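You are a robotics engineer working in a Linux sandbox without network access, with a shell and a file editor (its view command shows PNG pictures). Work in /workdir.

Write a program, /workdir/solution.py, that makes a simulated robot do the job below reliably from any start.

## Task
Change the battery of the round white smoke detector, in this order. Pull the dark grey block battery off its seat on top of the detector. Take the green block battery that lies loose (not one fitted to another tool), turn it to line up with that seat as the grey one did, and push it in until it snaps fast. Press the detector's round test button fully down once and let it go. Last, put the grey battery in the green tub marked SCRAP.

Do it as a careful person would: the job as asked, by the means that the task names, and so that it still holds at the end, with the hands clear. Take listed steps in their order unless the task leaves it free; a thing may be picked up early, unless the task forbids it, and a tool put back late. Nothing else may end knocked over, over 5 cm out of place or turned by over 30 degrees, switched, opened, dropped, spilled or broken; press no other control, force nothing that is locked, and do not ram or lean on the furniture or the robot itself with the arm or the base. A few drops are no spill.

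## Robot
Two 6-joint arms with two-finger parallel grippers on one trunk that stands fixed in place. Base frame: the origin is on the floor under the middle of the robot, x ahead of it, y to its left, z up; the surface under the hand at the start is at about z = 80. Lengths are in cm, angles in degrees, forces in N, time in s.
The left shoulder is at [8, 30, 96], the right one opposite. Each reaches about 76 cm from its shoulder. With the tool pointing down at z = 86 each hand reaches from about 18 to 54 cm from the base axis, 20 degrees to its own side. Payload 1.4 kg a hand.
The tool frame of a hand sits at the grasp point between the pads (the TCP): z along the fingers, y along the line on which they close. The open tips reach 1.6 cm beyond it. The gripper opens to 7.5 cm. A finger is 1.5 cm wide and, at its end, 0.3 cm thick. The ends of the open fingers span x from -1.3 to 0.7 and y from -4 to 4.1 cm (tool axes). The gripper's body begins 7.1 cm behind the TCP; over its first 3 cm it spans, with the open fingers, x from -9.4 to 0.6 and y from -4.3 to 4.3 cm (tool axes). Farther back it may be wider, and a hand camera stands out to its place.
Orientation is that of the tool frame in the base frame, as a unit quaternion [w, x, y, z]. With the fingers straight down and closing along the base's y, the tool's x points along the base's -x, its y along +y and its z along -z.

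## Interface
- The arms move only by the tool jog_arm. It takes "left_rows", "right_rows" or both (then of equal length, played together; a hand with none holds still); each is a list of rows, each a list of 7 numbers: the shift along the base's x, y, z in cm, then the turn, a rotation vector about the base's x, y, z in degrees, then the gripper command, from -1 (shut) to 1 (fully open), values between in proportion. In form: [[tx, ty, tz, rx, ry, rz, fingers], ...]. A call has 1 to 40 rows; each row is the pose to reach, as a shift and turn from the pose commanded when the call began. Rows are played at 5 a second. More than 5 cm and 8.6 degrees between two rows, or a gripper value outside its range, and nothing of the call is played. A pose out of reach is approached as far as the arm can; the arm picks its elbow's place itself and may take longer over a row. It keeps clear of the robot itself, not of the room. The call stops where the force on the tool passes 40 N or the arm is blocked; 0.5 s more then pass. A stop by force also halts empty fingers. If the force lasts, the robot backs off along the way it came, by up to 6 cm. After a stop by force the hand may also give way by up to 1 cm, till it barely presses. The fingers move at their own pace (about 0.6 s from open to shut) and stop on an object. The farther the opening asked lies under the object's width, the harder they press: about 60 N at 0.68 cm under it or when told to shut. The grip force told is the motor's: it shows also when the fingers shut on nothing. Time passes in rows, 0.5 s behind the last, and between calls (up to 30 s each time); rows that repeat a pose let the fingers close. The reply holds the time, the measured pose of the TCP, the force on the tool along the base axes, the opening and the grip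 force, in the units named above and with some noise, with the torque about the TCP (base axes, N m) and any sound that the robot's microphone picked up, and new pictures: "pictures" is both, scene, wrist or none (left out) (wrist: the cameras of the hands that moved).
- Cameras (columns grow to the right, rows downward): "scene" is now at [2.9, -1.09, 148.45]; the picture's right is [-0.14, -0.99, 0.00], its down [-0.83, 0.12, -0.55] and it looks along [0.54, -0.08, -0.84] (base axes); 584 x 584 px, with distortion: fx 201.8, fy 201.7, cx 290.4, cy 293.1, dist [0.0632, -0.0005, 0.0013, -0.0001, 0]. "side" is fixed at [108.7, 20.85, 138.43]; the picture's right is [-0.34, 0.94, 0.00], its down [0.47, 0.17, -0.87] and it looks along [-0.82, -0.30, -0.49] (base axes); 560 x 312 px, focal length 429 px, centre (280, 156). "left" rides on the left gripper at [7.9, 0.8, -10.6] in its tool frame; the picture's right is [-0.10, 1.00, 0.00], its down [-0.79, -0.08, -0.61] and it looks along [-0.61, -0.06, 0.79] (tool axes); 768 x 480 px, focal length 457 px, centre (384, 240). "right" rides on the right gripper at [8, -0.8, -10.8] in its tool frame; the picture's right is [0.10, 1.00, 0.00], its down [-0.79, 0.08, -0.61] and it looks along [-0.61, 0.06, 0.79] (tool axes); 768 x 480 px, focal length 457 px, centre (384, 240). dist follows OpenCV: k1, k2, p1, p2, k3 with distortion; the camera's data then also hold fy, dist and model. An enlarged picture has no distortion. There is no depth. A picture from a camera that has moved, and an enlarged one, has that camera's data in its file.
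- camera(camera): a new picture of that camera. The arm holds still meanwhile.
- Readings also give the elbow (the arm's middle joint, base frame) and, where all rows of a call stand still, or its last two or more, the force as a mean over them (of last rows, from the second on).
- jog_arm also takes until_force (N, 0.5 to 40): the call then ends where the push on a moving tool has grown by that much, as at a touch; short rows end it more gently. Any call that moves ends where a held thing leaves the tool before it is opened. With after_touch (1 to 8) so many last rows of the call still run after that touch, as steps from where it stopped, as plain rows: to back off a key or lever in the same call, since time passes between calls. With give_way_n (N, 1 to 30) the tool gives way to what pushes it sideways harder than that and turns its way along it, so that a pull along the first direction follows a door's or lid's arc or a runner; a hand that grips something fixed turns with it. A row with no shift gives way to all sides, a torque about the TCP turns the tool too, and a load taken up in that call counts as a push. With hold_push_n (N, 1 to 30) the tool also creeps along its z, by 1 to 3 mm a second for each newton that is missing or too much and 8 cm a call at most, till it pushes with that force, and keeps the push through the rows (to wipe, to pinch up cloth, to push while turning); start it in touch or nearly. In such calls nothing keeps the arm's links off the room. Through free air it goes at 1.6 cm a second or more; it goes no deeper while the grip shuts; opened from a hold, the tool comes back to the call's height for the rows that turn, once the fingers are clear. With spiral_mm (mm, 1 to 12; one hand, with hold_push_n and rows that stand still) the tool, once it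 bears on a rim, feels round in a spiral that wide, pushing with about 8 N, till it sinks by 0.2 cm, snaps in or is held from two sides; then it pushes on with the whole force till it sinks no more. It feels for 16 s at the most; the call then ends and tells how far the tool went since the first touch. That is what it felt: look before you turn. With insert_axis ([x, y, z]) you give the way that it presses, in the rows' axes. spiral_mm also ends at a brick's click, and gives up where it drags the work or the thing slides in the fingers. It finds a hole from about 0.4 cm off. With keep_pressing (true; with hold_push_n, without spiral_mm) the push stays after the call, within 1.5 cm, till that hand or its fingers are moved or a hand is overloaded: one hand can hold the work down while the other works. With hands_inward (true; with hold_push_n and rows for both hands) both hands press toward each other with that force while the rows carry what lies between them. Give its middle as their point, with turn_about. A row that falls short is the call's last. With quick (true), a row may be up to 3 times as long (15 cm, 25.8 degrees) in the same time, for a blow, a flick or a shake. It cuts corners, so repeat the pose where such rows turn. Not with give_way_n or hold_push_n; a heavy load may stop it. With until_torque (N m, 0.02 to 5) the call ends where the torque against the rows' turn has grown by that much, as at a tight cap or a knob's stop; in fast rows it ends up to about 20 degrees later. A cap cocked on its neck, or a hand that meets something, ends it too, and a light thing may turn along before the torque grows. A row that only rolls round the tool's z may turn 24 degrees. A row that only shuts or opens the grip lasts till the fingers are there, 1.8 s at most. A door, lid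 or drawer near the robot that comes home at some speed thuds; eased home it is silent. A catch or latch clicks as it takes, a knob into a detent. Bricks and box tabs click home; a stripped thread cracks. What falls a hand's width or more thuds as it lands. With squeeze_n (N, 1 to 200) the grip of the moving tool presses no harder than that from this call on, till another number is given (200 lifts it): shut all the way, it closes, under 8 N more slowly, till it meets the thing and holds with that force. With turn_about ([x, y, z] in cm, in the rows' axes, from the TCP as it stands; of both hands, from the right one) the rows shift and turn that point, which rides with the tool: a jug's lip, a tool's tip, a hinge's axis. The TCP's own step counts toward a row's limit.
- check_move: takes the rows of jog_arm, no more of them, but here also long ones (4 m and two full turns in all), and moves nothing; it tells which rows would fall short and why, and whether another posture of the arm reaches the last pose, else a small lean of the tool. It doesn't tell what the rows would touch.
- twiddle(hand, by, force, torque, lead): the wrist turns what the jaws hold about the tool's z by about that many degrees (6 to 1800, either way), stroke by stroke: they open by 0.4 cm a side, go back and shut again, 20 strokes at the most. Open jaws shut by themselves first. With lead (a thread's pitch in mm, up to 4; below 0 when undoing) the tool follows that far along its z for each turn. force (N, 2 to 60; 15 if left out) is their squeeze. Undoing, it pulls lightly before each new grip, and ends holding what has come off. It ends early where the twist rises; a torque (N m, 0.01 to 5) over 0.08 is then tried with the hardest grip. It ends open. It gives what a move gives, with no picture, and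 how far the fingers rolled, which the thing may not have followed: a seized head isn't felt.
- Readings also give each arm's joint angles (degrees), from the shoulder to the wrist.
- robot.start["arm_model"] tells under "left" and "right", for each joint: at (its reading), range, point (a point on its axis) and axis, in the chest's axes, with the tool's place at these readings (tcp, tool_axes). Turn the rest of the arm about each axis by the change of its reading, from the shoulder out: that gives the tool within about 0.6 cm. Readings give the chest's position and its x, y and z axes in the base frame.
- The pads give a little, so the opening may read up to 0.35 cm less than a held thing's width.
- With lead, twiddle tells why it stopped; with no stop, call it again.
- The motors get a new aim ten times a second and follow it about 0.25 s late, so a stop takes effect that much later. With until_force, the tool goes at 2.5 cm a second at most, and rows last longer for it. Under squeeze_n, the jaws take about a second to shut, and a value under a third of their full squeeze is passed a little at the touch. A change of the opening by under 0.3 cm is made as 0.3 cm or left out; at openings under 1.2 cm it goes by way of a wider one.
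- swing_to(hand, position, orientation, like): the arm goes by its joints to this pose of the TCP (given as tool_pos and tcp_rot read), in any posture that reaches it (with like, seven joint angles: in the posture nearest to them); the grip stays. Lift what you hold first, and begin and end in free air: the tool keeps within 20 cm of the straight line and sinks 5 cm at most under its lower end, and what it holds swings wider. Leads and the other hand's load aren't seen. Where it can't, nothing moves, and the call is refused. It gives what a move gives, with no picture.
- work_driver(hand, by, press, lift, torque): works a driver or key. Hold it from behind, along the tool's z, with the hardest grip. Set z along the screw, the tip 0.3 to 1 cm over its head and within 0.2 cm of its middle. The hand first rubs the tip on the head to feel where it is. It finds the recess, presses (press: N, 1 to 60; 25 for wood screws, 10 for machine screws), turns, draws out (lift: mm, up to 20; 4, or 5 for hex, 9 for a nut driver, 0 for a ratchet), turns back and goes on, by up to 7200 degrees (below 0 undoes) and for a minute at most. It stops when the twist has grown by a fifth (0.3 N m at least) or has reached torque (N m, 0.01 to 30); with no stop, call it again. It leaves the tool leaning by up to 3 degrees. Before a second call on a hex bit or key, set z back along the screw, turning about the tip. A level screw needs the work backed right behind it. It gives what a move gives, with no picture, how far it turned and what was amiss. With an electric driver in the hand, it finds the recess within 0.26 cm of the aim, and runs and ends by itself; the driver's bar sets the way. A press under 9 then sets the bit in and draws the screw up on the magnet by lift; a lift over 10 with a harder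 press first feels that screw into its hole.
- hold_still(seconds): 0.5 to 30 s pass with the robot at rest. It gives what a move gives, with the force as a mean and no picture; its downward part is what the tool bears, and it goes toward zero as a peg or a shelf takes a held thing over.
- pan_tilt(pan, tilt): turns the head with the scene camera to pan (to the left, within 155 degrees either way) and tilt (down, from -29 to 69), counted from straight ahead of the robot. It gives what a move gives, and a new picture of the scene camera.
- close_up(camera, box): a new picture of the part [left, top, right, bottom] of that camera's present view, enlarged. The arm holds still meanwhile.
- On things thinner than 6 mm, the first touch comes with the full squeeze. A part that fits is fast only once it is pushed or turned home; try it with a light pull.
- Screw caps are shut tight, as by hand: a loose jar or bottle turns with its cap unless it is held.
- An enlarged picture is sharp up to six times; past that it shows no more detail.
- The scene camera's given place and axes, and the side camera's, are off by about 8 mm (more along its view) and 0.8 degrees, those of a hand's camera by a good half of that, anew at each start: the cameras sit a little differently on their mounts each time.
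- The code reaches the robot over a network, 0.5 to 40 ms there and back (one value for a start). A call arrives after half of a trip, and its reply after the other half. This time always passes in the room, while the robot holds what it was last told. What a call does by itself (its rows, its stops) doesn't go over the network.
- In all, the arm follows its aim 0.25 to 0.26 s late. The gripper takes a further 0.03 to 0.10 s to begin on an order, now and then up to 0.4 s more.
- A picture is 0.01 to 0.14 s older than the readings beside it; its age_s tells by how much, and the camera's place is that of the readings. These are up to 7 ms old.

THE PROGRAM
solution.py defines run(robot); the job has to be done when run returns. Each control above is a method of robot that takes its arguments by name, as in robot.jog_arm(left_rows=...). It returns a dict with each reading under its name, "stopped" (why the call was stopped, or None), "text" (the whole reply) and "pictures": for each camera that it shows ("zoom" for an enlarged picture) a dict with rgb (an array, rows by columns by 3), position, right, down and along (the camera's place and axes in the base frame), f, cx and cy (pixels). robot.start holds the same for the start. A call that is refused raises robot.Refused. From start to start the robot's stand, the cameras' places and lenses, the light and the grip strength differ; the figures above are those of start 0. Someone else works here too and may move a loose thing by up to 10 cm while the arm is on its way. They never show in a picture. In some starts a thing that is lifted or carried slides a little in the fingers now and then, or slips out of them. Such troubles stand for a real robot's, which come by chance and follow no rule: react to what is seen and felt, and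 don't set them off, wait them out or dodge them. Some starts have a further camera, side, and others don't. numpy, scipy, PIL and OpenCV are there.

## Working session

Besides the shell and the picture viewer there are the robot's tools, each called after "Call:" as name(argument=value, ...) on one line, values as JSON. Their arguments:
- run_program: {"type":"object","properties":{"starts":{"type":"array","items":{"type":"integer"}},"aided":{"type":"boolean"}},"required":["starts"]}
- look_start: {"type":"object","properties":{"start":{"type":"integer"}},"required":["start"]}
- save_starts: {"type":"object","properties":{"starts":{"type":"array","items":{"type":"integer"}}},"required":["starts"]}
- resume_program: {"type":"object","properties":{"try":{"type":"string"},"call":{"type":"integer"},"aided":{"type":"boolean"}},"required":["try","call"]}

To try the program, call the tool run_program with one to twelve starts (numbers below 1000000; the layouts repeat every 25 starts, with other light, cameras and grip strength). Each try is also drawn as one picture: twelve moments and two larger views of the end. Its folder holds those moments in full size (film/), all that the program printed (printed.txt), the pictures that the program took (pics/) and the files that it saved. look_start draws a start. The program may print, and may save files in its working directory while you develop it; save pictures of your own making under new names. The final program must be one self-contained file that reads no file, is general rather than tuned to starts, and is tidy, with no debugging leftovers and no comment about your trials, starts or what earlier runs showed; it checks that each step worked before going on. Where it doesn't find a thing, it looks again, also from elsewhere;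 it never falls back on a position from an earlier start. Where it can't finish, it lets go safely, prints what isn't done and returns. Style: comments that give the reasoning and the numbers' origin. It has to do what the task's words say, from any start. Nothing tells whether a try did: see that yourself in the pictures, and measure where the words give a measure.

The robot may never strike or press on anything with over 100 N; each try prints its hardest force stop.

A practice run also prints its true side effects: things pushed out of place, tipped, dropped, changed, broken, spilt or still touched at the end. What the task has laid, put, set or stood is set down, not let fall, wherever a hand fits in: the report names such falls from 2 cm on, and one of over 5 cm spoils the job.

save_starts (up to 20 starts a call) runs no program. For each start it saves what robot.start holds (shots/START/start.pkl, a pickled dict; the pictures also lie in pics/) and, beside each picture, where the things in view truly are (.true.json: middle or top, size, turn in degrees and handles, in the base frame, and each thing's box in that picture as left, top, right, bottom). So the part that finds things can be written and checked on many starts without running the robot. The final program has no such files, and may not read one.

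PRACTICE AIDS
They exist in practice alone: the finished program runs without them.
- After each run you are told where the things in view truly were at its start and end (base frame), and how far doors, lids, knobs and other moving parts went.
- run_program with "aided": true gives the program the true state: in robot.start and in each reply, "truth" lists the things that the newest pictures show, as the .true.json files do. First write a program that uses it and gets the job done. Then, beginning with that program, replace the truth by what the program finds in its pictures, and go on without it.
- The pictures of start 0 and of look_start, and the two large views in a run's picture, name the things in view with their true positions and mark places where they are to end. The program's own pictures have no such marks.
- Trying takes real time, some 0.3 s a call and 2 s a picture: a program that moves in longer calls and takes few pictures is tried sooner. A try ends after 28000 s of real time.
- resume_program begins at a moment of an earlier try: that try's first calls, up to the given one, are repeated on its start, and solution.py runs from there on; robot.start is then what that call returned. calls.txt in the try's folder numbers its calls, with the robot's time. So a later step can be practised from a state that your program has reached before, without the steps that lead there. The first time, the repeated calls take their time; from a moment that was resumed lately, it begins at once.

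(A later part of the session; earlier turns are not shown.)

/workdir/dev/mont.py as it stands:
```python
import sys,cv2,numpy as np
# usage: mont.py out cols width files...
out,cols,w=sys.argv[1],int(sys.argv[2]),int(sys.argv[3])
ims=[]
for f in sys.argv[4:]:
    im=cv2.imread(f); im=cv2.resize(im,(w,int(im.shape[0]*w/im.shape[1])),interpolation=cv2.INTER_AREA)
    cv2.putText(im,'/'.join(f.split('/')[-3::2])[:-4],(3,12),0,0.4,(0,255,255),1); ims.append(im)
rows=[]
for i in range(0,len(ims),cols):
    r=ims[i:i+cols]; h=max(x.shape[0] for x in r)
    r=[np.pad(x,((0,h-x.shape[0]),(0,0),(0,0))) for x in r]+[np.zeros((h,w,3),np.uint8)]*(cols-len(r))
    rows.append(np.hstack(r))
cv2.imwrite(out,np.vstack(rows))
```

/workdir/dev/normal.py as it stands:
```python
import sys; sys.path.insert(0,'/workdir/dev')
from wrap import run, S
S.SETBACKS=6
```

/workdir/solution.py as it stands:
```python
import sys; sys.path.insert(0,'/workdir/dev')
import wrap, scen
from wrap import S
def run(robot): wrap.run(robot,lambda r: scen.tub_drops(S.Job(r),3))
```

Call:
run_program(starts=[113,114,126,127,128,129], aided=true)

```text
start 113: the program ran to its end; ended at 378 s after 254 calls; force stops 0; side effects: old cell was dropped, not set down; grey block battery was let fall 9 cm into its place; picture: runs/070_start113/film.png
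truly, at the start (base frame, cm): smoke detector middle [50.0, 0.0, 81.5], turned 0.0 degrees; smoke detector test button middle [50.0, -2.2, 83.4], slid to -0.0 (shut 0.0, open 0.4); grey block battery middle [50.0, 2.0, 83.9], turned 0.0 degrees; green offcut tub middle [52.0, -28.0, 83.5], turned -90.0 degrees; pipe offcut middle [49.2, -31.0, 81.1], turned -81.0 degrees; pipe offcut middle [49.2, -24.0, 81.1], turned -90.0 degrees; pipe offcut middle [52.2, -30.9, 81.1], turned -63.0 degrees; pipe offcut middle [52.2, -23.9, 81.1], turned -72.0 degrees; pipe offcut middle [55.2, -23.9, 81.1], turned -54.0 degrees; green block battery middle [50.0, 13.0, 80.8], turned 0.0 degrees; fixing batten middle [68.0, 27.0, 82.2], turned -90.0 degrees; skirting sample middle [67.5, -26.0, 85.9], turned -90.0 degrees; oak moulding middle [67.0, -49.0, 84.0], turned -90.0 degrees; stud offcut middle [68.0, 2.0, 83.1], turned -90.0 degrees; fluted dowel middle [81.0, -30.0, 85.2], slid to 0.0 (shut 0.0, open 2.5); claw hammer middle [80.8, 21.3, 81.6], turned -90.0 degrees
truly, at the end (base frame, cm): smoke detector middle [50.0, 0.0, 81.5], turned 0.0 degrees; smoke detector test button middle [50.0, -2.2, 83.4], slid to -0.0 (shut 0.0, open 0.4); grey block battery middle [55.4, -31.1, 81.2], turned -1.0 degrees; green offcut tub middle [52.2, -26.9, 83.5], turned -91.0 degrees; pipe offcut middle [52.7, -26.6, 81.2], turned -76.0 degrees; pipe offcut middle [48.5, -27.0, 81.2], turned -78.0 degrees; pipe offcut middle [55.2, -23.4, 81.2], turned -55.0 degrees; pipe offcut middle [51.6, -31.5, 81.1], turned -56.0 degrees; pipe offcut middle [47.5, -32.1, 81.2], turned -83.0 degrees; skirting sample middle [67.5, -26.0, 85.9], turned -90.0 degrees; oak moulding middle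 [67.0, -49.0, 84.0], turned -90.0 degrees; fluted dowel middle [81.0, -30.0, 85.2], slid to 0.0 (shut 0.0, open 2.5); proud nail middle [68.0, 2.0, 87.3], slid to 0.0 (shut 0.0, open 1.6); dowel joint block middle [81.0, -30.0, 82.0], turned -90.0 degrees; stud offcut middle [68.0, 2.0, 83.1], turned -90.0 degrees; dark floorboard offcut middle [80.0, -12.0, 81.1], turned -90.0 degrees
truly, parts that move: smoke detector test button slides from 0 (shut) to 4 (open) mm: -0 at the start, -0 to -0 on the way, -0 at the end; fluted dowel slides from 0 (shut) to 25 (open) mm: 0 at the start, 0 to 0 on the way, 0 at the end; left screw head turns from 0 (shut) to 360 (open) degrees: -0 at the start, -0 to -0 on the way, -0 at the end; middle screw head turns from 0 (shut) to 360 (open) degrees: -0 at the start, -0 to -0 on the way, -0 at the end; sunk screw head turns from 0 (shut) to 360 (open) degrees: -0 at the start, -0 to -0 on the way, -0 at the end; middle screw slides from 0 (shut) to 22 (open) mm: -0 at the start, -0 to -0 on the way, -0 at the end; proud nail slides from 0 (shut) to 16 (open) mm: 0 at the start, 0 to 0 on the way, 0 at the end; left screw slides from 0 (shut) to 22 (open) mm: -0 at the start, -0 to -0 on the way, -0 at the end
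--- DROPPED at 2.1 0.0 [53.8, -27.8, 81.2] y-6.0 t0
--- OK [54.7, -29.0, 81.2] y-90.0 t0
setback: the grey battery slipped out of the right hand
setback: the tub is not where it was
setback: the tub is not where it was
--- DROPPED at -2.2 8.3 [50.0, -19.8, 81.2] y4.0 t0
--- OK [55.4, -31.1, 81.2] y-1.0 t0
setback: the tub is not where it was
setback: the tub is not where it was
setback: the tub is not where it was
setback: the tub is not where it was
setback: the tub is not where it was
GAVE UP

start 114: the program ran to its end; ended at 325 s after 254 calls; force stops 0; side effects: old cell was dropped, not set down; grey block battery was let fall 8 cm into its place; picture: runs/070_start114/film.png
truly, at the start (base frame, cm): smoke detector middle [45.0, 5.0, 81.5], turned 0.0 degrees; smoke detector test button middle [45.0, 2.8, 83.4], slid to -0.0 (shut 0.0, open 0.4); grey block battery middle [45.0, 7.0, 83.9], turned 0.0 degrees; green offcut tub middle [47.0, -23.0, 83.5], turned -90.0 degrees; green block battery middle [45.0, 18.0, 80.8], turned 0.0 degrees; pipe offcut middle [44.2, -26.0, 81.1], turned -81.0 degrees; pipe offcut middle [47.2, -25.9, 81.1], turned -63.0 degrees; pipe offcut middle [44.2, -19.0, 81.1], turned -90.0 degrees; pipe offcut middle [47.2, -18.9, 81.1], turned -72.0 degrees; pipe offcut middle [50.2, -18.9, 81.1], turned -54.0 degrees; fixing batten middle [63.0, 32.0, 82.2], turned -90.0 degrees; sunk screw head middle [63.0, 22.0, 84.4], turned to -0.0 degrees (shut 0.0, open 360.0); proud nail middle [63.0, 7.0, 87.3], slid to 0.0 (shut 0.0, open 1.6); stud offcut middle [63.0, 7.0, 83.1], turned -90.0 degrees; skirting sample middle [62.5, -21.0, 85.9], turned -90.0 degrees; oak moulding middle [62.0, -44.0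, 84.0], turned -90.0 degrees
truly, at the end (base frame, cm): smoke detector middle [45.1, 5.1, 81.5], turned 0.0 degrees; smoke detector test button middle [45.1, 2.9, 83.4], slid to -0.0 (shut 0.0, open 0.4); grey block battery middle [45.3, -14.2, 81.7], turned 0.0 degrees; green offcut tub middle [47.0, -23.0, 83.5], turned -90.0 degrees; pipe offcut middle [44.2, -26.0, 81.2], turned -81.0 degrees; pipe offcut middle [47.2, -25.9, 81.2], turned -63.0 degrees; green block battery middle [45.0, 18.0, 80.8], turned 0.0 degrees; pipe offcut middle [44.2, -19.0, 81.2], turned -90.0 degrees; pipe offcut middle [47.8, -18.7, 81.1], turned -72.0 degrees; oak moulding middle [62.0, -44.0, 84.0], turned -90.0 degrees; pipe offcut middle [50.2, -18.9, 81.1], turned -54.0 degrees; fixing batten middle [63.0, 32.0, 82.2], turned -90.0 degrees; sunk screw head middle [63.0, 22.0, 84.4], turned to -0.0 degrees (shut 0.0, open 360.0); skirting sample middle [62.5, -21.0, 85.9], turned -90.0 degrees; glue gun trigger middle [69.1, -60.4, 88.5], slid to -0.0 (shut 0.0, open 1.2); glue gun switch middle [70.0, -62.0, 94.9], turned to -8.0 degrees (shut -8.0, open 8.0)
truly, parts that move: smoke detector test button slides from 0 (shut) to 4 (open) mm: -0 at the start, -0 to -0 on the way, -0 at the end; sunk screw head turns from 0 (shut) to 360 (open) degrees: -0 at the start, -0 to -0 on the way, -0 at the end; proud nail slides from 0 (shut) to 16 (open) mm: 0 at the start, 0 to 0 on the way, 0 at the end; glue gun trigger slides from 0 (shut) to 12 (open) mm: -0 at the start, -0 to -0 on the way, -0 at the end; glue gun switch turns from -8 (shut) to 8 (open) degrees: -8 at the start, -8 to -8 on the way, -8 at the end; left screw head turns from 0 (shut) to 360 (open) degrees: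 -0 at the start, -0 to -0 on the way, -0 at the end; middle screw head turns from 0 (shut) to 360 (open) degrees: -0 at the start, -0 to -0 on the way, -0 at the end; middle screw slides from 0 (shut) to 22 (open) mm: -0 at the start, -0 to -0 on the way, -0 at the end
--- DROPPED at -2.3 8.4 [45.3, -14.2, 81.7] y0.0 t90
setback: the grey battery is not to be seen
setback: the grey battery is not to be seen
setback: the grey battery is not to be seen
setback: the grey battery is not to be seen
setback: the grey battery is not to be seen
setback: the grey battery is not to be seen
setback: the grey battery is not to be seen
setback: the grey battery is not to be seen
GAVE UP

start 126: the program ran to its end; ended at 563 s after 418 calls; force stops 0; side effects: old cell was dropped, not set down; grey block battery was let fall 9 cm into its place; picture: runs/070_start126/film.png
truly, at the start (base frame, cm): smoke detector middle [50.0, 0.0, 81.5], turned 0.0 degrees; smoke detector test button middle [50.0, -2.2, 83.4], slid to -0.0 (shut 0.0, open 0.4); grey block battery middle [50.0, 2.0, 83.9], turned 0.0 degrees; green offcut tub middle [52.0, -28.0, 83.5], turned -90.0 degrees; pipe offcut middle [49.2, -31.0, 81.1], turned -81.0 degrees; pipe offcut middle [49.2, -24.0, 81.1], turned -90.0 degrees; pipe offcut middle [52.2, -30.9, 81.1], turned -63.0 degrees; pipe offcut middle [52.2, -23.9, 81.1], turned -72.0 degrees; pipe offcut middle [55.2, -23.9, 81.1], turned -54.0 degrees; green block battery middle [50.0, 13.0, 80.8], turned 0.0 degrees; fixing batten middle [68.0, 27.0, 82.2], turned -90.0 degrees; skirting sample middle [67.5, -26.0, 85.9], turned -90.0 degrees; oak moulding middle [67.0, -49.0, 84.0], turned -90.0 degrees; stud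 offcut middle [68.0, 2.0, 83.1], turned -90.0 degrees; fluted dowel middle [81.0, -30.0, 85.2], slid to 0.0 (shut 0.0, open 2.5); dowel joint block middle [81.0, -30.0, 82.0], turned -90.0 degrees
truly, at the end (base frame, cm): smoke detector middle [50.1, 0.0, 81.5], turned 0.0 degrees; smoke detector test button middle [50.1, -2.2, 83.4], slid to -0.0 (shut 0.0, open 0.4); grey block battery middle [61.8, -27.6, 81.7], turned 87.0 degrees; green offcut tub middle [56.1, -28.0, 83.5], turned -93.0 degrees; pipe offcut middle [51.6, -30.9, 81.2], turned -85.0 degrees; pipe offcut middle [54.0, -31.5, 81.2], turned -67.0 degrees; pipe offcut middle [51.4, -23.3, 81.2], turned -104.0 degrees; pipe offcut middle [55.0, -23.4, 81.2], turned -79.0 degrees; pipe offcut middle [60.6, -22.7, 81.2], turned -63.0 degrees; green block battery middle [50.0, 13.0, 80.8], turned 0.0 degrees; oak moulding middle [67.0, -49.0, 84.0], turned -90.0 degrees; fixing batten middle [68.0, 27.0, 82.2], turned -90.0 degrees; skirting sample middle [67.5, -26.0, 85.9], turned -90.0 degrees; sunk screw head middle [68.0, 17.0, 84.4], turned to -0.0 degrees (shut 0.0, open 360.0)
truly, parts that move: smoke detector test button slides from 0 (shut) to 4 (open) mm: -0 at the start, -0 to -0 on the way, -0 at the end; fluted dowel slides from 0 (shut) to 25 (open) mm: 0 at the start, 0 to 0 on the way, 0 at the end; left screw head turns from 0 (shut) to 360 (open) degrees: -0 at the start, -0 to -0 on the way, -0 at the end; middle screw head turns from 0 (shut) to 360 (open) degrees: -0 at the start, -0 to -0 on the way, -0 at the end; sunk screw head turns from 0 (shut) to 360 (open) degrees: -0 at the start, -0 to -0 on the way, -0 at the end; middle screw slides from 0 (shut) to 22 (open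) mm: -0 at the start, -0 to -0 on the way, -0 at the end; proud nail slides from 0 (shut) to 16 (open) mm: 0 at the start, 0 to 0 on the way, 0 at the end; left screw slides from 0 (shut) to 22 (open) mm: -0 at the start, -0 to -0 on the way, -0 at the end
setback: the grey battery lies otherwise than expected
setback: the grey battery is not where it was
setback: the right hand does not get to its place
--- DROPPED at 0.3 1.9 [51.0, -25.7, 82.2] y-5.0 t22
--- OK [54.4, -28.3, 81.9] y93.0 t18
--- DROPPED at 2.6 0.0 [57.3, -27.2, 81.9] y96.0 t140
setback: no posture of the arm reaches there
setback: the grey battery is not to be seen
setback: the grey battery is not to be seen
setback: no posture of the arm reaches there
setback: the grey battery is not to be seen
setback: the grey battery is not to be seen
setback: the grey battery is not to be seen
setback: the grey battery is not to be seen
GAVE UP

start 127: the program ran to its end; ended at 329 s after 240 calls; force stops 0; side effects: old cell was dropped, not set down; grey block battery was let fall 10 cm into its place; picture: runs/070_start127/film.png
truly, at the start (base frame, cm): smoke detector middle [45.0, 5.0, 81.5], turned 0.0 degrees; smoke detector test button middle [45.0, 2.8, 83.4], slid to -0.0 (shut 0.0, open 0.4); grey block battery middle [45.0, 7.0, 83.9], turned 0.0 degrees; green offcut tub middle [47.0, -23.0, 83.5], turned -90.0 degrees; green block battery middle [45.0, 18.0, 80.8], turned 0.0 degrees; pipe offcut middle [44.2, -26.0, 81.1], turned -81.0 degrees; pipe offcut middle [47.2, -25.9, 81.1], turned -63.0 degrees; pipe offcut middle [44.2, -19.0, 81.1], turned -90.0 degrees; pipe offcut middle [47.2, -18.9, 81.1], turned -72.0 degrees; pipe offcut middle [50.2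, -18.9, 81.1], turned -54.0 degrees; fixing batten middle [63.0, 32.0, 82.2], turned -90.0 degrees; sunk screw head middle [63.0, 22.0, 84.4], turned to -0.0 degrees (shut 0.0, open 360.0); stud offcut middle [63.0, 7.0, 83.1], turned -90.0 degrees; skirting sample middle [62.5, -21.0, 85.9], turned -90.0 degrees; oak moulding middle [62.0, -44.0, 84.0], turned -90.0 degrees; claw hammer middle [75.8, 26.3, 81.6], turned -90.0 degrees
truly, at the end (base frame, cm): smoke detector middle [45.0, 5.1, 81.5], turned 0.0 degrees; smoke detector test button middle [45.0, 2.9, 83.4], slid to -0.0 (shut 0.0, open 0.4); grey block battery middle [50.4, -23.1, 81.7], turned 179.0 degrees; green offcut tub middle [47.2, -22.8, 83.5], turned -91.0 degrees; pipe offcut middle [45.1, -25.8, 81.2], turned -65.0 degrees; pipe offcut middle [47.3, -25.9, 81.2], turned -51.0 degrees; green block battery middle [45.0, 18.0, 80.8], turned 0.0 degrees; pipe offcut middle [48.0, -18.9, 81.2], turned -85.0 degrees; middle screw head middle [63.0, 32.0, 86.6], turned to -0.0 degrees (shut 0.0, open 360.0); pipe offcut middle [49.5, -17.9, 81.1], turned -84.0 degrees; oak moulding middle [62.0, -44.0, 84.0], turned -90.0 degrees; middle screw middle [63.0, 32.0, 85.3], slid to -0.0 (shut 0.0, open 2.2); pipe offcut middle [51.9, -17.5, 81.1], turned -58.0 degrees; fixing batten middle [63.0, 32.0, 82.2], turned -90.0 degrees; sunk screw head middle [63.0, 22.0, 84.4], turned to -0.0 degrees (shut 0.0, open 360.0); skirting sample middle [62.5, -21.0, 85.9], turned -90.0 degrees
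truly, parts that move: smoke detector test button slides from 0 (shut) to 4 (open) mm: -0 at the start, -0 to -0 on the way, -0 at the end; sunk screw head turns from 0 (shut) to 360 (open) degrees: -0 at the start, -0 to -0 on the way, -0 at the end; glue gun trigger slides from 0 (shut) to 12 (open) mm: -0 at the start, -0 to -0 on the way, -0 at the end; glue gun switch turns from -8 (shut) to 8 (open) degrees: -8 at the start, -8 to -8 on the way, -8 at the end; left screw head turns from 0 (shut) to 360 (open) degrees: -0 at the start, -0 to -0 on the way, -0 at the end; middle screw head turns from 0 (shut) to 360 (open) degrees: -0 at the start, -0 to -0 on the way, -0 at the end; middle screw slides from 0 (shut) to 22 (open) mm: -0 at the start, -0 to -0 on the way, -0 at the end; proud nail slides from 0 (shut) to 16 (open) mm: 0 at the start, 0 to 0 on the way, 0 at the end
--- DROPPED at -0.3 3.2 [46.6, -19.3, 82.5] y0.0 t29
--- OK [48.9, -22.7, 82.7] y2.0 t90
--- DROPPED at 1.6 0.0 [49.6, -23.0, 82.7] y31.0 t90
--- OK [50.1, -22.6, 82.7] y172.0 t90
--- DROPPED at -1.4 6.2 [43.4, -17.6, 81.7] y172.0 t90
--- OK [50.4, -23.1, 81.7] y179.0 t90

start 128: the program ran to its end; ended at 579 s after 402 calls; force stops 0; side effects: old cell was dropped, not set down; grey block battery was let fall 13 cm into its place; picture: runs/070_start128/film.png
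truly, at the start (base frame, cm): smoke detector middle [50.0, 5.0, 81.5], turned 0.0 degrees; smoke detector test button middle [50.0, 2.8, 83.4], slid to -0.0 (shut 0.0, open 0.4); grey block battery middle [50.0, 7.0, 83.9], turned 0.0 degrees; green offcut tub middle [52.0, -23.0, 83.5], turned -90.0 degrees; pipe offcut middle [49.2, -26.0, 81.1], turned -81.0 degrees; pipe offcut middle [52.2, -25.9, 81.1], turned -63.0 degrees; pipe offcut middle [49.2, -19.0, 81.1], turned -90.0 degrees; green block battery middle [50.0, 18.0, 80.8], turned 0.0 degrees; pipe offcut middle [52.2, -18.9, 81.1], turned -72.0 degrees; pipe offcut middle [55.2, -18.9, 81.1], turned -54.0 degrees; fixing batten middle [68.0, 32.0, 82.2], turned -90.0 degrees; skirting sample middle [67.5, -21.0, 85.9], turned -90.0 degrees; oak moulding middle [67.0, -44.0, 84.0], turned -90.0 degrees; stud offcut middle [68.0, 7.0, 83.1], turned -90.0 degrees; claw hammer middle [80.8, 26.3, 81.6], turned -90.0 degrees; fluted dowel middle [81.0, -25.0, 85.2], slid to 0.0 (shut 0.0, open 2.5)
truly, at the end (base frame, cm): smoke detector middle [50.0, 5.0, 81.5], turned 0.0 degrees; smoke detector test button middle [50.0, 2.8, 83.4], slid to -0.0 (shut 0.0, open 0.4); grey block battery middle [55.9, -22.7, 82.7], turned -127.0 degrees; green offcut tub middle [54.1, -22.8, 83.5], turned -88.0 degrees; pipe offcut middle [48.8, -26.5, 81.2], turned -78.0 degrees; pipe offcut middle [51.6, -27.4, 81.2], turned -56.0 degrees; green block battery middle [50.0, 18.0, 80.8], turned 0.0 degrees; pipe offcut middle [53.0, -19.1, 81.2], turned -83.0 degrees; pipe offcut middle [55.3, -18.0, 81.2], turned -70.0 degrees; middle screw head middle [68.0, 32.0, 86.6], turned to -0.0 degrees (shut 0.0, open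 360.0); pipe offcut middle [58.2, -17.7, 81.2], turned -53.0 degrees; middle screw middle [68.0, 32.0, 85.3], slid to -0.0 (shut 0.0, open 2.2); oak moulding middle [67.0, -44.0, 84.0], turned -90.0 degrees; fixing batten middle [68.0, 32.0, 82.2], turned -90.0 degrees; sunk screw head middle [68.0, 22.0, 84.4], turned to -0.0 degrees (shut 0.0, open 360.0); skirting sample middle [67.5, -21.0, 85.9], turned -90.0 degrees
truly, parts that move: smoke detector test button slides from 0 (shut) to 4 (open) mm: -0 at the start, -0 to -0 on the way, -0 at the end; fluted dowel slides from 0 (shut) to 25 (open) mm: 0 at the start, 0 to 0 on the way, 0 at the end; left screw head turns from 0 (shut) to 360 (open) degrees: -0 at the start, -0 to -0 on the way, -0 at the end; middle screw head turns from 0 (shut) to 360 (open) degrees: -0 at the start, -0 to -0 on the way, -0 at the end; sunk screw head turns from 0 (shut) to 360 (open) degrees: -0 at the start, -0 to -0 on the way, -0 at the end; middle screw slides from 0 (shut) to 22 (open) mm: -0 at the start, -0 to -0 on the way, -0 at the end; proud nail slides from 0 (shut) to 16 (open) mm: 0 at the start, 0 to 0 on the way, 0 at the end; left screw slides from 0 (shut) to 22 (open) mm: -0 at the start, -0 to -0 on the way, -0 at the end
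--- DROPPED at -1.7 7.1 [50.5, -14.8, 81.7] y1.0 t90
setback: the grey battery is not where it was
--- OK [55.5, -24.3, 81.7] y90.0 t90
--- DROPPED at -2.2 8.3 [48.0, -16.3, 82.8] y-179.0 t118
setback: the right hand does not get to its place
setback: the right hand does not get to its place
setback: the right hand does not get to its place
--- OK [55.4, -23.3, 81.2] y-173.0 t180
setback: the grey battery slipped out of the right hand
--- DROPPED at 2.7 0.0 [56.0, -26.4, 81.2] y-22.0 t180
setback: the grey battery slipped out of the right hand
setback: the grey battery is not where it was
setback: the grey battery is not where it was
--- OK [55.9, -22.7, 82.7] y-127.0 t90

start 129: the program ran to its end; ended at 587 s after 403 calls; force stops 0; side effects: old cell was dropped, not set down; grey block battery was let fall 9 cm into its place; picture: runs/070_start129/film.png
truly, at the start (base frame, cm): smoke detector middle [50.0, 10.0, 81.5], turned 0.0 degrees; smoke detector test button middle [50.0, 7.8, 83.4], slid to -0.0 (shut 0.0, open 0.4); grey block battery middle [50.0, 12.0, 83.9], turned 0.0 degrees; green offcut tub middle [52.0, -18.0, 83.5], turned -90.0 degrees; green block battery middle [50.0, 23.0, 80.8], turned 0.0 degrees; pipe offcut middle [49.2, -21.0, 81.1], turned -81.0 degrees; pipe offcut middle [52.2, -20.9, 81.1], turned -63.0 degrees; pipe offcut middle [49.2, -14.0, 81.1], turned -90.0 degrees; pipe offcut middle [52.2, -13.9, 81.1], turned -72.0 degrees; pipe offcut middle [55.2, -13.9, 81.1], turned -54.0 degrees; oak moulding middle [67.0, -39.0, 84.0], turned -90.0 degrees; fixing batten middle [68.0, 37.0, 82.2], turned -90.0 degrees; skirting sample middle [67.5, -16.0, 85.9], turned -90.0 degrees; stud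 offcut middle [68.0, 12.0, 83.1], turned -90.0 degrees; claw hammer middle [80.8, 31.3, 81.6], turned -90.0 degrees; fluted dowel middle [81.0, -20.0, 85.2], slid to 0.0 (shut 0.0, open 2.5)
truly, at the end (base frame, cm): smoke detector middle [50.1, 10.0, 81.5], turned -1.0 degrees; smoke detector test button middle [50.1, 7.8, 83.4], slid to -0.0 (shut 0.0, open 0.4); grey block battery middle [56.6, -15.9, 81.2], turned -1.0 degrees; green offcut tub middle [52.8, -16.5, 83.5], turned -92.0 degrees; green block battery middle [50.0, 23.0, 80.8], turned 0.0 degrees; pipe offcut middle [46.9, -21.7, 81.1], turned -85.0 degrees; pipe offcut middle [49.9, -23.5, 81.1], turned -49.0 degrees; pipe offcut middle [48.3, -16.4, 81.1], turned -89.0 degrees; pipe offcut middle [49.8, -16.3, 81.1], turned -90.0 degrees; middle screw head middle [68.0, 37.0, 86.6], turned to -0.0 degrees (shut 0.0, open 360.0); middle screw middle [68.0, 37.0, 85.3], slid to -0.0 (shut 0.0, open 2.2); oak moulding middle [67.0, -39.0, 84.0], turned -90.0 degrees; fixing batten middle [68.0, 37.0, 82.2], turned -90.0 degrees; sunk screw head middle [68.0, 27.0, 84.4], turned to -0.0 degrees (shut 0.0, open 360.0); pipe offcut middle [56.9, -11.0, 81.1], turned -86.0 degrees; glue gun switch middle [75.0, -57.0, 94.9], turned to -8.0 degrees (shut -8.0, open 8.0)
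truly, parts that move: smoke detector test button slides from 0 (shut) to 4 (open) mm: -0 at the start, -0 to -0 on the way, -0 at the end; fluted dowel slides from 0 (shut) to 25 (open) mm: 0 at the start, 0 to 0 on the way, 0 at the end; glue gun trigger slides from 0 (shut) to 12 (open) mm: -0 at the start, -0 to -0 on the way, -0 at the end; middle screw head turns from 0 (shut) to 360 (open) degrees: -0 at the start, -0 to -0 on the way, -0 at the end; left screw head turns from 0 (shut) to 360 (open) degrees: -0 at the start, -0 to -0 on the way, -0 at the end; sunk screw head turns from 0 (shut) to 360 (open) degrees: -0 at the start, -0 to -0 on the way, -0 at the end; middle screw slides from 0 (shut) to 22 (open) mm: -0 at the start, -0 to -0 on the way, -0 at the end; proud nail slides from 0 (shut) to 16 (open) mm: 0 at the start, 0 to 0 on the way, 0 at the end
--- DROPPED at -2.5 9.1 [49.4, -9.8, 81.2] y0.0 t0
setback: the grey battery is not to be seen
setback: the grey battery is not to be seen
setback: the grey battery is not to be seen
setback: no posture of the arm reaches there
setback: the grey battery is not to be seen
setback: the grey battery is not to be seen
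--- OK [55.1, -20.1, 82.0] y-1.0 t20
--- DROPPED at -0.3 3.4 [51.1, -12.1, 81.2] y3.0 t0
setback: the grey battery is not where it was
--- OK [55.9, -15.8, 81.2] y0.0 t0
--- DROPPED at 1.0 0.0 [53.7, -18.1, 81.2] y-8.0 t0
--- OK [56.6, -15.9, 81.2] y-1.0 t0
```

```bash
cd /workdir; cp dev/normal.py solution.py; grep -n "tub" runs/070_start113/log.txt | cut -c1-190 | tail -50; cat dev/p2_arm.py | sed -n '/def look(/,/def reading/p' | head -120
```

```text
101:[93 t136]   locate scrap tub 1.00/0.41 [ 53.4  -27.35  83.07] [-1.4 -0.7 -1.2] d [ 0.1 -0.5 -0.4 -1.4 -0.7  0. ] | true [52.0, -28.0, 83.5] y-90.0 t0 o033
108:[106 t152]   locate scrap tub 1.00/0.51 [ 53.41 -27.04  83.53] [ 0.5  0.4 -0.9] d [0.  0.3 0.  0.6 0.4 0.3] | true [52.0, -28.0, 83.5] y-90.0 t0 o034
116:[111 t156]   above scrap tub 1.00/1.00 [ 52.83 -27.51  83.5 ] [ 0.   0.  -0.8] | true [52.0, -28.0, 83.5] y-90.0 t0 o036
118:[112 t156] peer_into_tub []
120:[114 t162]   locate scrap tub 1.00/0.28 [ 53.29 -27.48  83.85] [ 1.  -0.2 -1.4] d [ 0.5  0.   0.3  1.  -0.2 -0.6] | true [52.0, -28.0, 83.5] y-90.0 t0 o038
126:[114 t162]     find_in_tub True [ 56.09 -28.28  81.15] [54.7, -29.0, 81.2] y-90.0 t0
130:[116 t167] take ['right', 'the grey battery', <function tub_drops.<locals>.fall.<locals>.<lambda> at 0x7f36368a3f60>]
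150:[128 t184]   above scrap tub 1.00/1.00 [ 52.84 -27.51  83.5 ] [ 0.   0.  -0.8] | true [52.0, -28.0, 83.5] y-90.0 t0 o050
153:[129 t184] peer_into_tub []
155:[131 t192]   locate scrap tub 0.00/0.00 [ 53.11 -27.52  82.9 ] [-0.3  0.3 -1.2] d [ 0.3 -0.  -0.6 -0.3  0.3 -0.4] | true [52.0, -28.0, 83.5] y-90.0 t0 o053
156:[131 t192] >> setback: the tub is not where it was
161:[135 t195]   above scrap tub 1.00/1.00 [ 52.84 -27.51  83.5 ] [ 0.   0.  -0.8] | true [52.0, -28.0, 83.5] y-90.0 t0 o055
164:[136 t195] peer_into_tub []
166:[138 t203]   locate scrap tub 0.00/0.00 [ 52.84 -27.51  83.5 ] [ 0.   0.  -0.8] d [0. 0. 0. 0. 0. 0.] | true [52.0, -28.0, 83.5] y-90.0 t0 o058
167:[138 t203] >> setback: the tub is not where it was
172:[142 t207]   above scrap tub 1.00/1.00 [ 52.84 -27.51  83.5 ] [ 0.   0.  -0.8] | true [52.0, -28.0, 83.5] y-90.0 t0 o060
175:[143 t207] peer_into_tub []
177:[145 t215]   locate scrap tub 1.00/0.27 [ 53.28 -27.52  83.5 ] [-0.1  0.  -1.2] d [ 0.4 -0.  -0.  -0.1  0.  -0.5] | true [52.0, -28.0, 83.5] y-90.0 t0 o063
183:[145 t215]     find_in_tub True [ 55.6  -27.99  81.15] [54.2, -28.9, 81.2] y-86.0 t0
187:[147 t220] take ['right', 'the grey battery', <function tub_drops.<locals>.fall.<locals>.<lambda> at 0x7f36368a11c0>]
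212:[165 t244]   above scrap tub 1.00/1.00 [ 52.84 -27.5   83.5 ] [ 0.   0.  -0.8] | true [52.0, -28.0, 83.5] y-90.0 t0 o078
215:[166 t244] peer_into_tub []
217:[168 t251]   locate scrap tub 1.00/0.25 [ 53.27 -27.51  83.51] [ 0.   0.  -1.2] d [ 0.4 -0.   0.   0.   0.  -0.4] | true [52.0, -28.0, 83.5] y-90.0 t0 o081
223:[168 t251]     find_in_tub True [ 51.45 -18.53  81.15] [50.0, -19.8, 81.2] y4.0 t0
247:[186 t277]   above scrap tub 1.00/1.00 [ 53.04 -26.45  83.5 ] [ 0.   0.  -1.7] | true [52.2, -26.9, 83.5] y-91.0 t0 o092
250:[187 t277] peer_into_tub []
252:[189 t285]   locate scrap tub 1.00/0.25 [ 53.44 -26.41  83.52] [ 0.1  0.  -2.2] d [ 0.4  0.   0.   0.1  0.  -0.5] | true [52.2, -26.9, 83.5] y-91.0 t0 o095
258:[189 t285]     find_in_tub True [ 51.77 -21.62  81.15] [50.4, -22.8, 81.2] y4.0 t0
271:[201 t303]   locate scrap tub 1.00/0.46 [ 53.63 -26.21  83.01] [-1.5 -0.1 -1.7] d [ 0.4  0.5 -0.5 -1.5 -0.1  0.4] | true [52.2, -26.9, 83.5] y-91.0 t0 o102
278:[218 t323]   locate scrap tub 1.00/0.43 [ 53.66 -25.97  83.59] [ 0.6  0.  -1.7] d [ 0.   0.2  0.1  0.6 -0.   0. ] | true [52.2, -26.9, 83.5] y-91.0 t0 o103
286:[223 t326]   above scrap tub 1.00/1.00 [ 53.05 -26.45  83.5 ] [ 0.   0.  -1.7] | true [52.2, -26.9, 83.5] y-91.0 t0 o105
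289:[224 t326] peer_into_tub []
291:[226 t334]   locate scrap tub 0.00/0.00 [ 53.05 -26.45  83.5 ] [ 0.   0.  -1.7] d [0. 0. 0. 0. 0. 0.] | true [52.2, -26.9, 83.5] y-91.0 t0 o108
292:[226 t334] >> setback: the tub is not where it was
297:[230 t338]   above scrap tub 1.00/1.00 [ 53.05 -26.45  83.5 ] [ 0.   0.  -1.7] | true [52.2, -26.9, 83.5] y-91.0 t0 o110
300:[231 t338] peer_into_tub []
302:[233 t345]   locate scrap tub 0.00/0.00 [ 53.28 -26.39  83.24] [ 0.6  0.1 -2.1] d [ 0.2  0.1 -0.3  0.6  0.1 -0.4] | true [52.2, -26.9, 83.5] y-91.0 t0 o113
303:[233 t345] >> setback: the tub is not where it was
308:[237 t349]   above scrap tub 1.00/1.00 [ 53.05 -26.45  83.5 ] [ 0.   0.  -1.7] | true [52.2, -26.9, 83.5] y-91.0 t0 o115
311:[238 t349] peer_into_tub []
313:[240 t356]   locate scrap tub 0.00/0.00 [ 53.05 -26.45  83.5 ] [ 0.   0.  -1.7] d [0. 0. 0. 0. 0. 0.] | true [52.2, -26.9, 83.5] y-91.0 t0 o118
314:[240 t356] >> setback: the tub is not where it was
319:[244 t360]   above scrap tub 1.00/1.00 [ 53.05 -26.45  83.5 ] [ 0.   0.  -1.7] | true [52.2, -26.9, 83.5] y-91.0 t0 o120
322:[245 t360] peer_into_tub []
324:[247 t368]   locate scrap tub 0.00/0.00 [ 53.05 -26.45  83.5 ] [ 0.   0.  -1.7] d [0. 0. 0. 0. 0. 0.] | true [52.2, -26.9, 83.5] y-91.0 t0 o123
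325:[247 t368] >> setback: the tub is not where it was
330:[251 t371]   above scrap tub 1.00/1.00 [ 53.05 -26.45  83.5 ] [ 0.   0.  -1.7] | true [52.2, -26.9, 83.5] y-91.0 t0 o125
333:[252 t371] peer_into_tub []
335:[254 t378]   locate scrap tub 0.00/0.00 [ 53.05 -26.45  83.5 ] [ 0.   0.  -1.7] d [0. 0. 0. 0. 0. 0.] | true [52.2, -26.9, 83.5] y-91.0 t0 o128
336:[254 t378] >> setback: the tub is not where it was
    def look(self, around):
        reply = self.link.call("close_up", camera="scene", box=self.whole.box_around(around))
        return View.of(reply["pictures"]["zoom"])


class Chain:
    """An arm's joints, after robot.start["arm_model"]."""

    def __init__(self, model, chest):
        used = np.any(model["axis"], axis=1)
        self.axes, self.points, self.home, self.range = (
            np.array(model[key], float)[used] for key in ("axis", "point", "at", "range"))
        self.range[ELBOW, 0] = STRAIGHT + 8
        self.chest = chest
        self.tool = Pose(model["tcp"], turn(angles(np.transpose(model["tool_axes"]))))

    def forward(self, joints):
        """The tool's pose, and how it changes with each degree of each joint."""
        frame, axes, points = self.chest, [], []
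        turns = turn(unit(self.axes) * (joints - self.home)[:, None])
        for axis, point, matrix in zip(self.axes, self.points, turns):
            axes.append(frame.R @ axis)
            points.append(frame.points(point))
            frame = frame @ Pose(point - matrix @ point, matrix)
        tool = frame @ self.tool
        return tool, np.c_[np.radians(np.cross(axes, tool.p - points)), axes].T

    def solve(self, pose):
        """Joint angles for a pose, whatever their limits; None if the arm is too short."""
        joints = self.home.copy()
        for _ in range(30):
            tool, effect = self.forward(joints)
            miss = pose - tool
            if np.abs(miss).max() < 1e-3:
                return joints
            step = np.linalg.lstsq(effect, miss, rcond=None)[0]
            joints += step * min(1, 20 / np.abs(step).max())
        return None

    def elbow(self, pose):
        joints = self.solve(pose)
        return STRAIGHT if joints is None else joints[ELBOW]

    def wind_up(self, joints, push):
        """How far beyond these angles to aim for a downward push at the finger tips.

        The joints are springs of unequal strength, so aiming straight down would skid.
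        """
        tool, effect = self.forward(joints)
        force = -push * UP
        load = np.r_[np.degrees(force) / 100, np.cross(TIP / 100 * tool.R[:, 2], force)]
        return np.degrees(effect.T @ load / STIFFNESS)


class Arm:
    """One arm. Its poses are in the head camera's frame, which the readings are corrected to."""

    def __init__(self, link, name):
        self.link, self.name, self.side = link, name, 1 if name == "left" else -1
        start = link.readings
        chest = Pose(start["chest position"], np.transpose(start["chest axes"]))
        self.chain = Chain(start["arm_model"][name], chest)
        self.aim = self.reading()              # the pose last commanded: rows count from it
        self.opening = OPEN
        self.held, self.grasp = None, None     # a thing in the fingers, and its pose in the tool
        self.offset, self.twist = np.zeros(3), np.eye(3)       # from the readings to the truth
        self.aligned = False
        self.tried = []                        # tool poses that have not led to a grasp
        self.mount = Fit(Pose(), 0.0, 0.0)     # where the hand's camera sees its own tool
        self.whole = None                      # that camera's whole view, in the tool's axes
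        self.take_in(start["pictures"][name])

    def reading(self):
    def look(self, around=None):
        """A view from the hand's camera: the whole one, or a close-up of these points."""
        if around is None:
            picture = self.link.call("camera", camera=self.name)["pictures"][self.name]
            self.take_in(picture)
        else:
            box = self.whole.box_around(self.mount.pose.points(self.pose().local(around)))
            picture = self.link.call("close_up", camera=self.name, box=box)["pictures"]["zoom"]
        view = View.of(picture, self.pose() @ (self.reading() @ self.mount.pose).inverse())
        for side in (-1, 1):
            for part in (FINGER[1:], np.r_[FINGER[[0, 1, 5]], FINGER_ROOT]):
                view.hide(self.pose().points(finger_points(part, side, self.width())))
        view.hide(self.pose().points(RACKS))
        return view

    def take_in(self, picture):
        """The camera sits up to 1 cm off its given place; the open fingers show how."""
        self.whole = View.of(picture, self.reading().inverse())
        if self.width() > OPEN - 0.05 and self.mount.share < 0.95:
            sight = unit(self.whole.camera.p)
            guesses = [Pose(depth * sight) for depth in np.arange(-1.6, 1.7, 0.4)]
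            fits = [refine(self.whole, FINGERS, start, (1, 1, 1, 0.4, 0.4, 0.4), Pose())
                    for start in search(self.whole, FINGERS, guesses, 1.6)[:2]]
            self.mount = best([self.mount, *fits])

    def look_past_load(self, around=None):
        view = self.look(around)
        if self.held:
            view.hide(self.load().points(corners(BATTERY)))
        return view

    def see_load(self):
        """Find the held battery anew, as it can slide and pivot between the pads."""
        view = self.look(self.load().points(corners(BATTERY + 1.2)))
        view.camera = self.pose().inverse() @ view.camera
        fit = locate(view, self.held, self.grasp, (0.8, 0.1, 0.8, 1, 8, 1), 1.5)
        if fit.share < GOOD:
            raise Setback(f"{self.held.name} cannot be made out in the fingers")
        # By calibration against the detector, this fit lies 1 % too far along the line of sight.
        self.grasp = fit.pose.shifted(0.01 * (view.camera.p - fit.pose.p))

    def align(self, seen, known):
        """Correct the readings so that the detector, as seen, stands level where it is known."""
        in_tool = self.pose().inverse() @ seen
        self.twist = known.R @ seen.R.T @ self.twist
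        self.offset = self.offset + known.p - (self.pose() @ in_tool).p
        self.aligned = True
```

```bash
cd /workdir; grep -n -A12 "peer_into_tub" runs/070_start114/log.txt | cut -c1-170 | head -32;  grep -n -A9 "peer_into_tub" runs/070_start129/log.txt | cut -c1-170 | head -24; grep "locate scrap tub" runs/070_start*/log.txt runs/067_start*/log.txt| grep -B0 -E "/0\.[0-3]" | awk '{print $1,$6}' | sed 's/log.txt:.*t[0-9]*//' | awk '{split($1,a,"/"); k=a[2]; s[k]=s[k]" "$2} END{for(k in s) print k,s[k]}' | cut -c1-200
```

```text
72:[77 t100] peer_into_tub []
73-[79 t107]   mount right 0.98 [-0.36  0.19  0.44] [-0.2 -0.2  0.1]
74-[79 t107]   locate scrap tub 1.00/0.50 [ 48.29 -20.61  84.  ] [ 3.5  0.  -0.4] d [-0.4  2.8  0.5  3.5  0.  -0.1] | true [47.0, -23.0, 83.5] y-90.0 t0 o019
75-[79 t107]     align right [1.23 2.07 0.13] [-1.  -3.5 -2.1]
76-[79 t107]     find_in_tub False  [45.3, -14.2, 81.7] y0.0 t90
77-[80 t111]     parklag right 0.23
78-[80 t111] seek ['left', 'the grey battery']
79-[83 t113]   above grey battery 0.31/0.78 [42.98 -0.09 82.3 ] [-17.4  88.8  17.4] | true [45.3, -14.2, 81.7] y0.0 t90 o020
80-[84 t113]   above grey battery 0.00/0.00 [46.93 10.32 84.3 ] [ 89.1 -15.2 -15.2] | true [45.3, -14.2, 81.7] y0.0 t90 o021
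81-[85 t113]   above grey battery 0.00/0.00 [48.8 29.2 81.3] [89.8  7.8  7.8] | true [45.3, -14.2, 81.7] y0.0 t90 o022
82-[86 t113]   above grey battery 0.00/0.00 [46.86 10.33 84.3 ] [ 89.  -15.7 -15.7] | true [45.3, -14.2, 81.7] y0.0 t90 o023
83-[87 t113]   above grey battery 0.00/0.00 [48.84 29.27 81.3 ] [89.8  7.6  7.6] | true [45.3, -14.2, 81.7] y0.0 t90 o024
84-[88 t113]   above grey battery 0.00/0.00 [45.87 10.6  85.3 ] [-46.5  81.   46.5] | true [45.3, -14.2, 81.7] y0.0 t90 o025
--
97:[98 t127] peer_into_tub []
98-[100 t134]   mount right 0.98 [-0.36  0.19  0.44] [-0.2 -0.2  0.1]
99-[100 t134]   locate scrap tub 1.00/0.50 [ 48.38 -20.57  83.53] [ 0.3 -0.3 -0.4] d [-0.3  2.8  0.   0.3 -0.3 -0.2] | true [47.0, -23.0, 83.5] y-90.0 t0 o032
100-[100 t134]     align right [1.28 2.14 0.1 ] [-1.4 -3.3 -2.1]
101-[100 t134]     find_in_tub False  [45.3, -14.2, 81.7] y0.0 t90
102-[101 t138]     parklag right 0.16
103-[101 t138] seek ['left', 'the grey battery']
104-[104 t140]   above grey battery 0.41/0.72 [43.01  0.26 82.3 ] [-25.3  87.4  25.3] | true [45.3, -14.2, 81.7] y0.0 t90 o033
105-[105 t140]   above grey battery 0.00/0.00 [45.72 10.29 84.3 ] [ 89.  -15.5 -15.5] | true [45.3, -14.2, 81.7] y0.0 t90 o034
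106-[106 t140]   above grey battery 0.00/0.00 [47.51 28.91 82.3 ] [ 54.1  77.7 -54.1] | true [45.3, -14.2, 81.7] y0.0 t90 o035
107-[107 t140]   above grey battery 0.00/0.00 [44.82 10.23 85.3 ] [-38.4  83.9  38.4] | true [45.3, -14.2, 81.7] y0.0 t90 o036
108-[108 t140]   above grey battery 0.00/0.00 [48.22 28.93 81.3 ] [89.7  7.9  7.9] | true [45.3, -14.2, 81.7] y0.0 t90 o037
109-[109 t140]   above grey battery 0.00/0.00 [45.63 10.26 84.3 ] [ 89.  -15.4 -15.4] | true [45.3, -14.2, 81.7] y0.0 t90 o038
--
126:[121 t155] peer_into_tub []
127-[123 t162]   mount right 0.98 [-0.36  0.19  0.44] [-0.2 -0.2  0.1]
128-[123 t162]   locate scrap tub 1.00/0.51 [ 48.38 -20.59  83.49] [ 0.2  0.1 -0.4] d [-0.3  2.8 -0.   0.2  0.1 -0.2] | true [47.0, -23.0, 83.5] y-90.0 t0 o049
129-[123 t162]     align right [1.27 2.18 0.11] [-1.5 -3.4 -2.1]
71:[82 t106] peer_into_tub []
72-[84 t113]   mount right 0.97 [-0.53 -0.    0.72] [-0.1 -0.1  0. ]
73-[84 t113]   locate scrap tub 0.65/0.39 [ 50.08 -19.02  83.57] [ 2.4 -0.1 -0.7] d [-0.1 -0.1  0.1  2.4 -0.1 -0.1] | true [52.0, -18.0, 83.5] y-90.0 t0 o019
74-[84 t113]     align right [-2.17  1.17  0.47] [ 0.2 -4.7  0.9]
75-[84 t113]     find_in_tub False  [49.4, -9.8, 81.2] y0.0 t0
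76-[85 t117]     parklag right 0.21
77-[85 t117] seek ['left', 'the grey battery']
78-[88 t119]   locate grey battery 0.72/0.65 [44.58 -7.21 80.35] [-0.5  5.3 -3.6] d [-2.  -0.7 -0.8 -0.5  5.3 -4.4] | true [49.4, -9.8, 81.2] y0.0 t0 o020
79-[88 t119]   above grey battery 0.72/0.65 [44.3  -6.73 80.85] [ 0.   0.  -3.6] | true [49.4, -9.8, 81.2] y0.0 t0 o021
80-[89 t119]   above grey battery 0.00/0.00 [50.48 29.88 80.85] [ 0.   0.  40.6] | true [49.4, -9.8, 81.2] y0.0 t0 o022
--
96:[102 t132] peer_into_tub []
97-[104 t139]   mount right 0.97 [-0.53 -0.    0.72] [-0.1 -0.1  0. ]
98-[104 t139]   locate scrap tub 0.62/0.41 [ 50.1  -19.13  83.45] [ 0.5  0.  -0.6] d [-0.1 -0.2 -0.   0.5  0.   0. ] | true [52.0, -18.0, 83.5] y-90.0 t0 o032
99-[104 t139]     align right [-2.17  1.26  0.48] [-0.3 -4.7  0.9]
100-[104 t139]     find_in_tub False  [49.4, -9.8, 81.2] y0.0 t0
101-[105 t143]     parklag right 0.06
102-[105 t143] seek ['left', 'the grey battery']
103-[108 t145]   locate grey battery 0.66/0.61 [47.34 -5.33 82.42] [ 1.1 -1.4  2. ] d [-0.   0.1  0.1  1.1 -1.4  1.3] | true [49.4, -9.8, 81.2] y0.0 t0 o033
104-[108 t145]   above grey battery 0.66/0.61 [48.46 -6.8  80.85] [0. 0. 2.] | true [49.4, -9.8, 81.2] y0.0 t0 o034
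105-[109 t145]   above grey battery 0.00/0.00 [48.43 28.66 81.3 ] [87.6 24.  24. ] | true [49.4, -9.8, 81.2] y0.0 t0 o035
--
123:[124 t158] peer_into_tub []
124-[126 t166]   mount right 0.97 [-0.53 -0.    0.72] [-0.1 -0.1  0. ]
                
070_start126  1.00/0.38 1.00/0.39
070_start127  1.00/0.32 1.00/0.34 1.00/0.35 1.00/0.33 1.00/0.32
070_start129  0.65/0.39 0.71/0.36 0.74/0.35 0.72/0.38 0.72/0.38 1.00/0.34 1.00/0.32 0.69/0.38 0.91/0.33
067_start113  1.00/0.28
067_start87  1.00/0.35 1.00/0.34 1.00/0.36 1.00/0.34 1.00/0.34 1.00/0.30 1.00/0.34
070_start113  1.00/0.26 1.00/0.28 0.00/0.00 0.00/0.00 1.00/0.27 1.00/0.25 1.00/0.25 0.00/0.00 0.00/0.00 0.00/0.00 0.00/0.00 0.00/0.00
```

```bash
cd /workdir; python3 dev/mont.py view/a.jpg 2 700 runs/070_start114/o019.jpg runs/070_start129/o019.jpg runs/070_start113/o053.jpg runs/070_start113/o038.jpg
```

```text
(no output)
```

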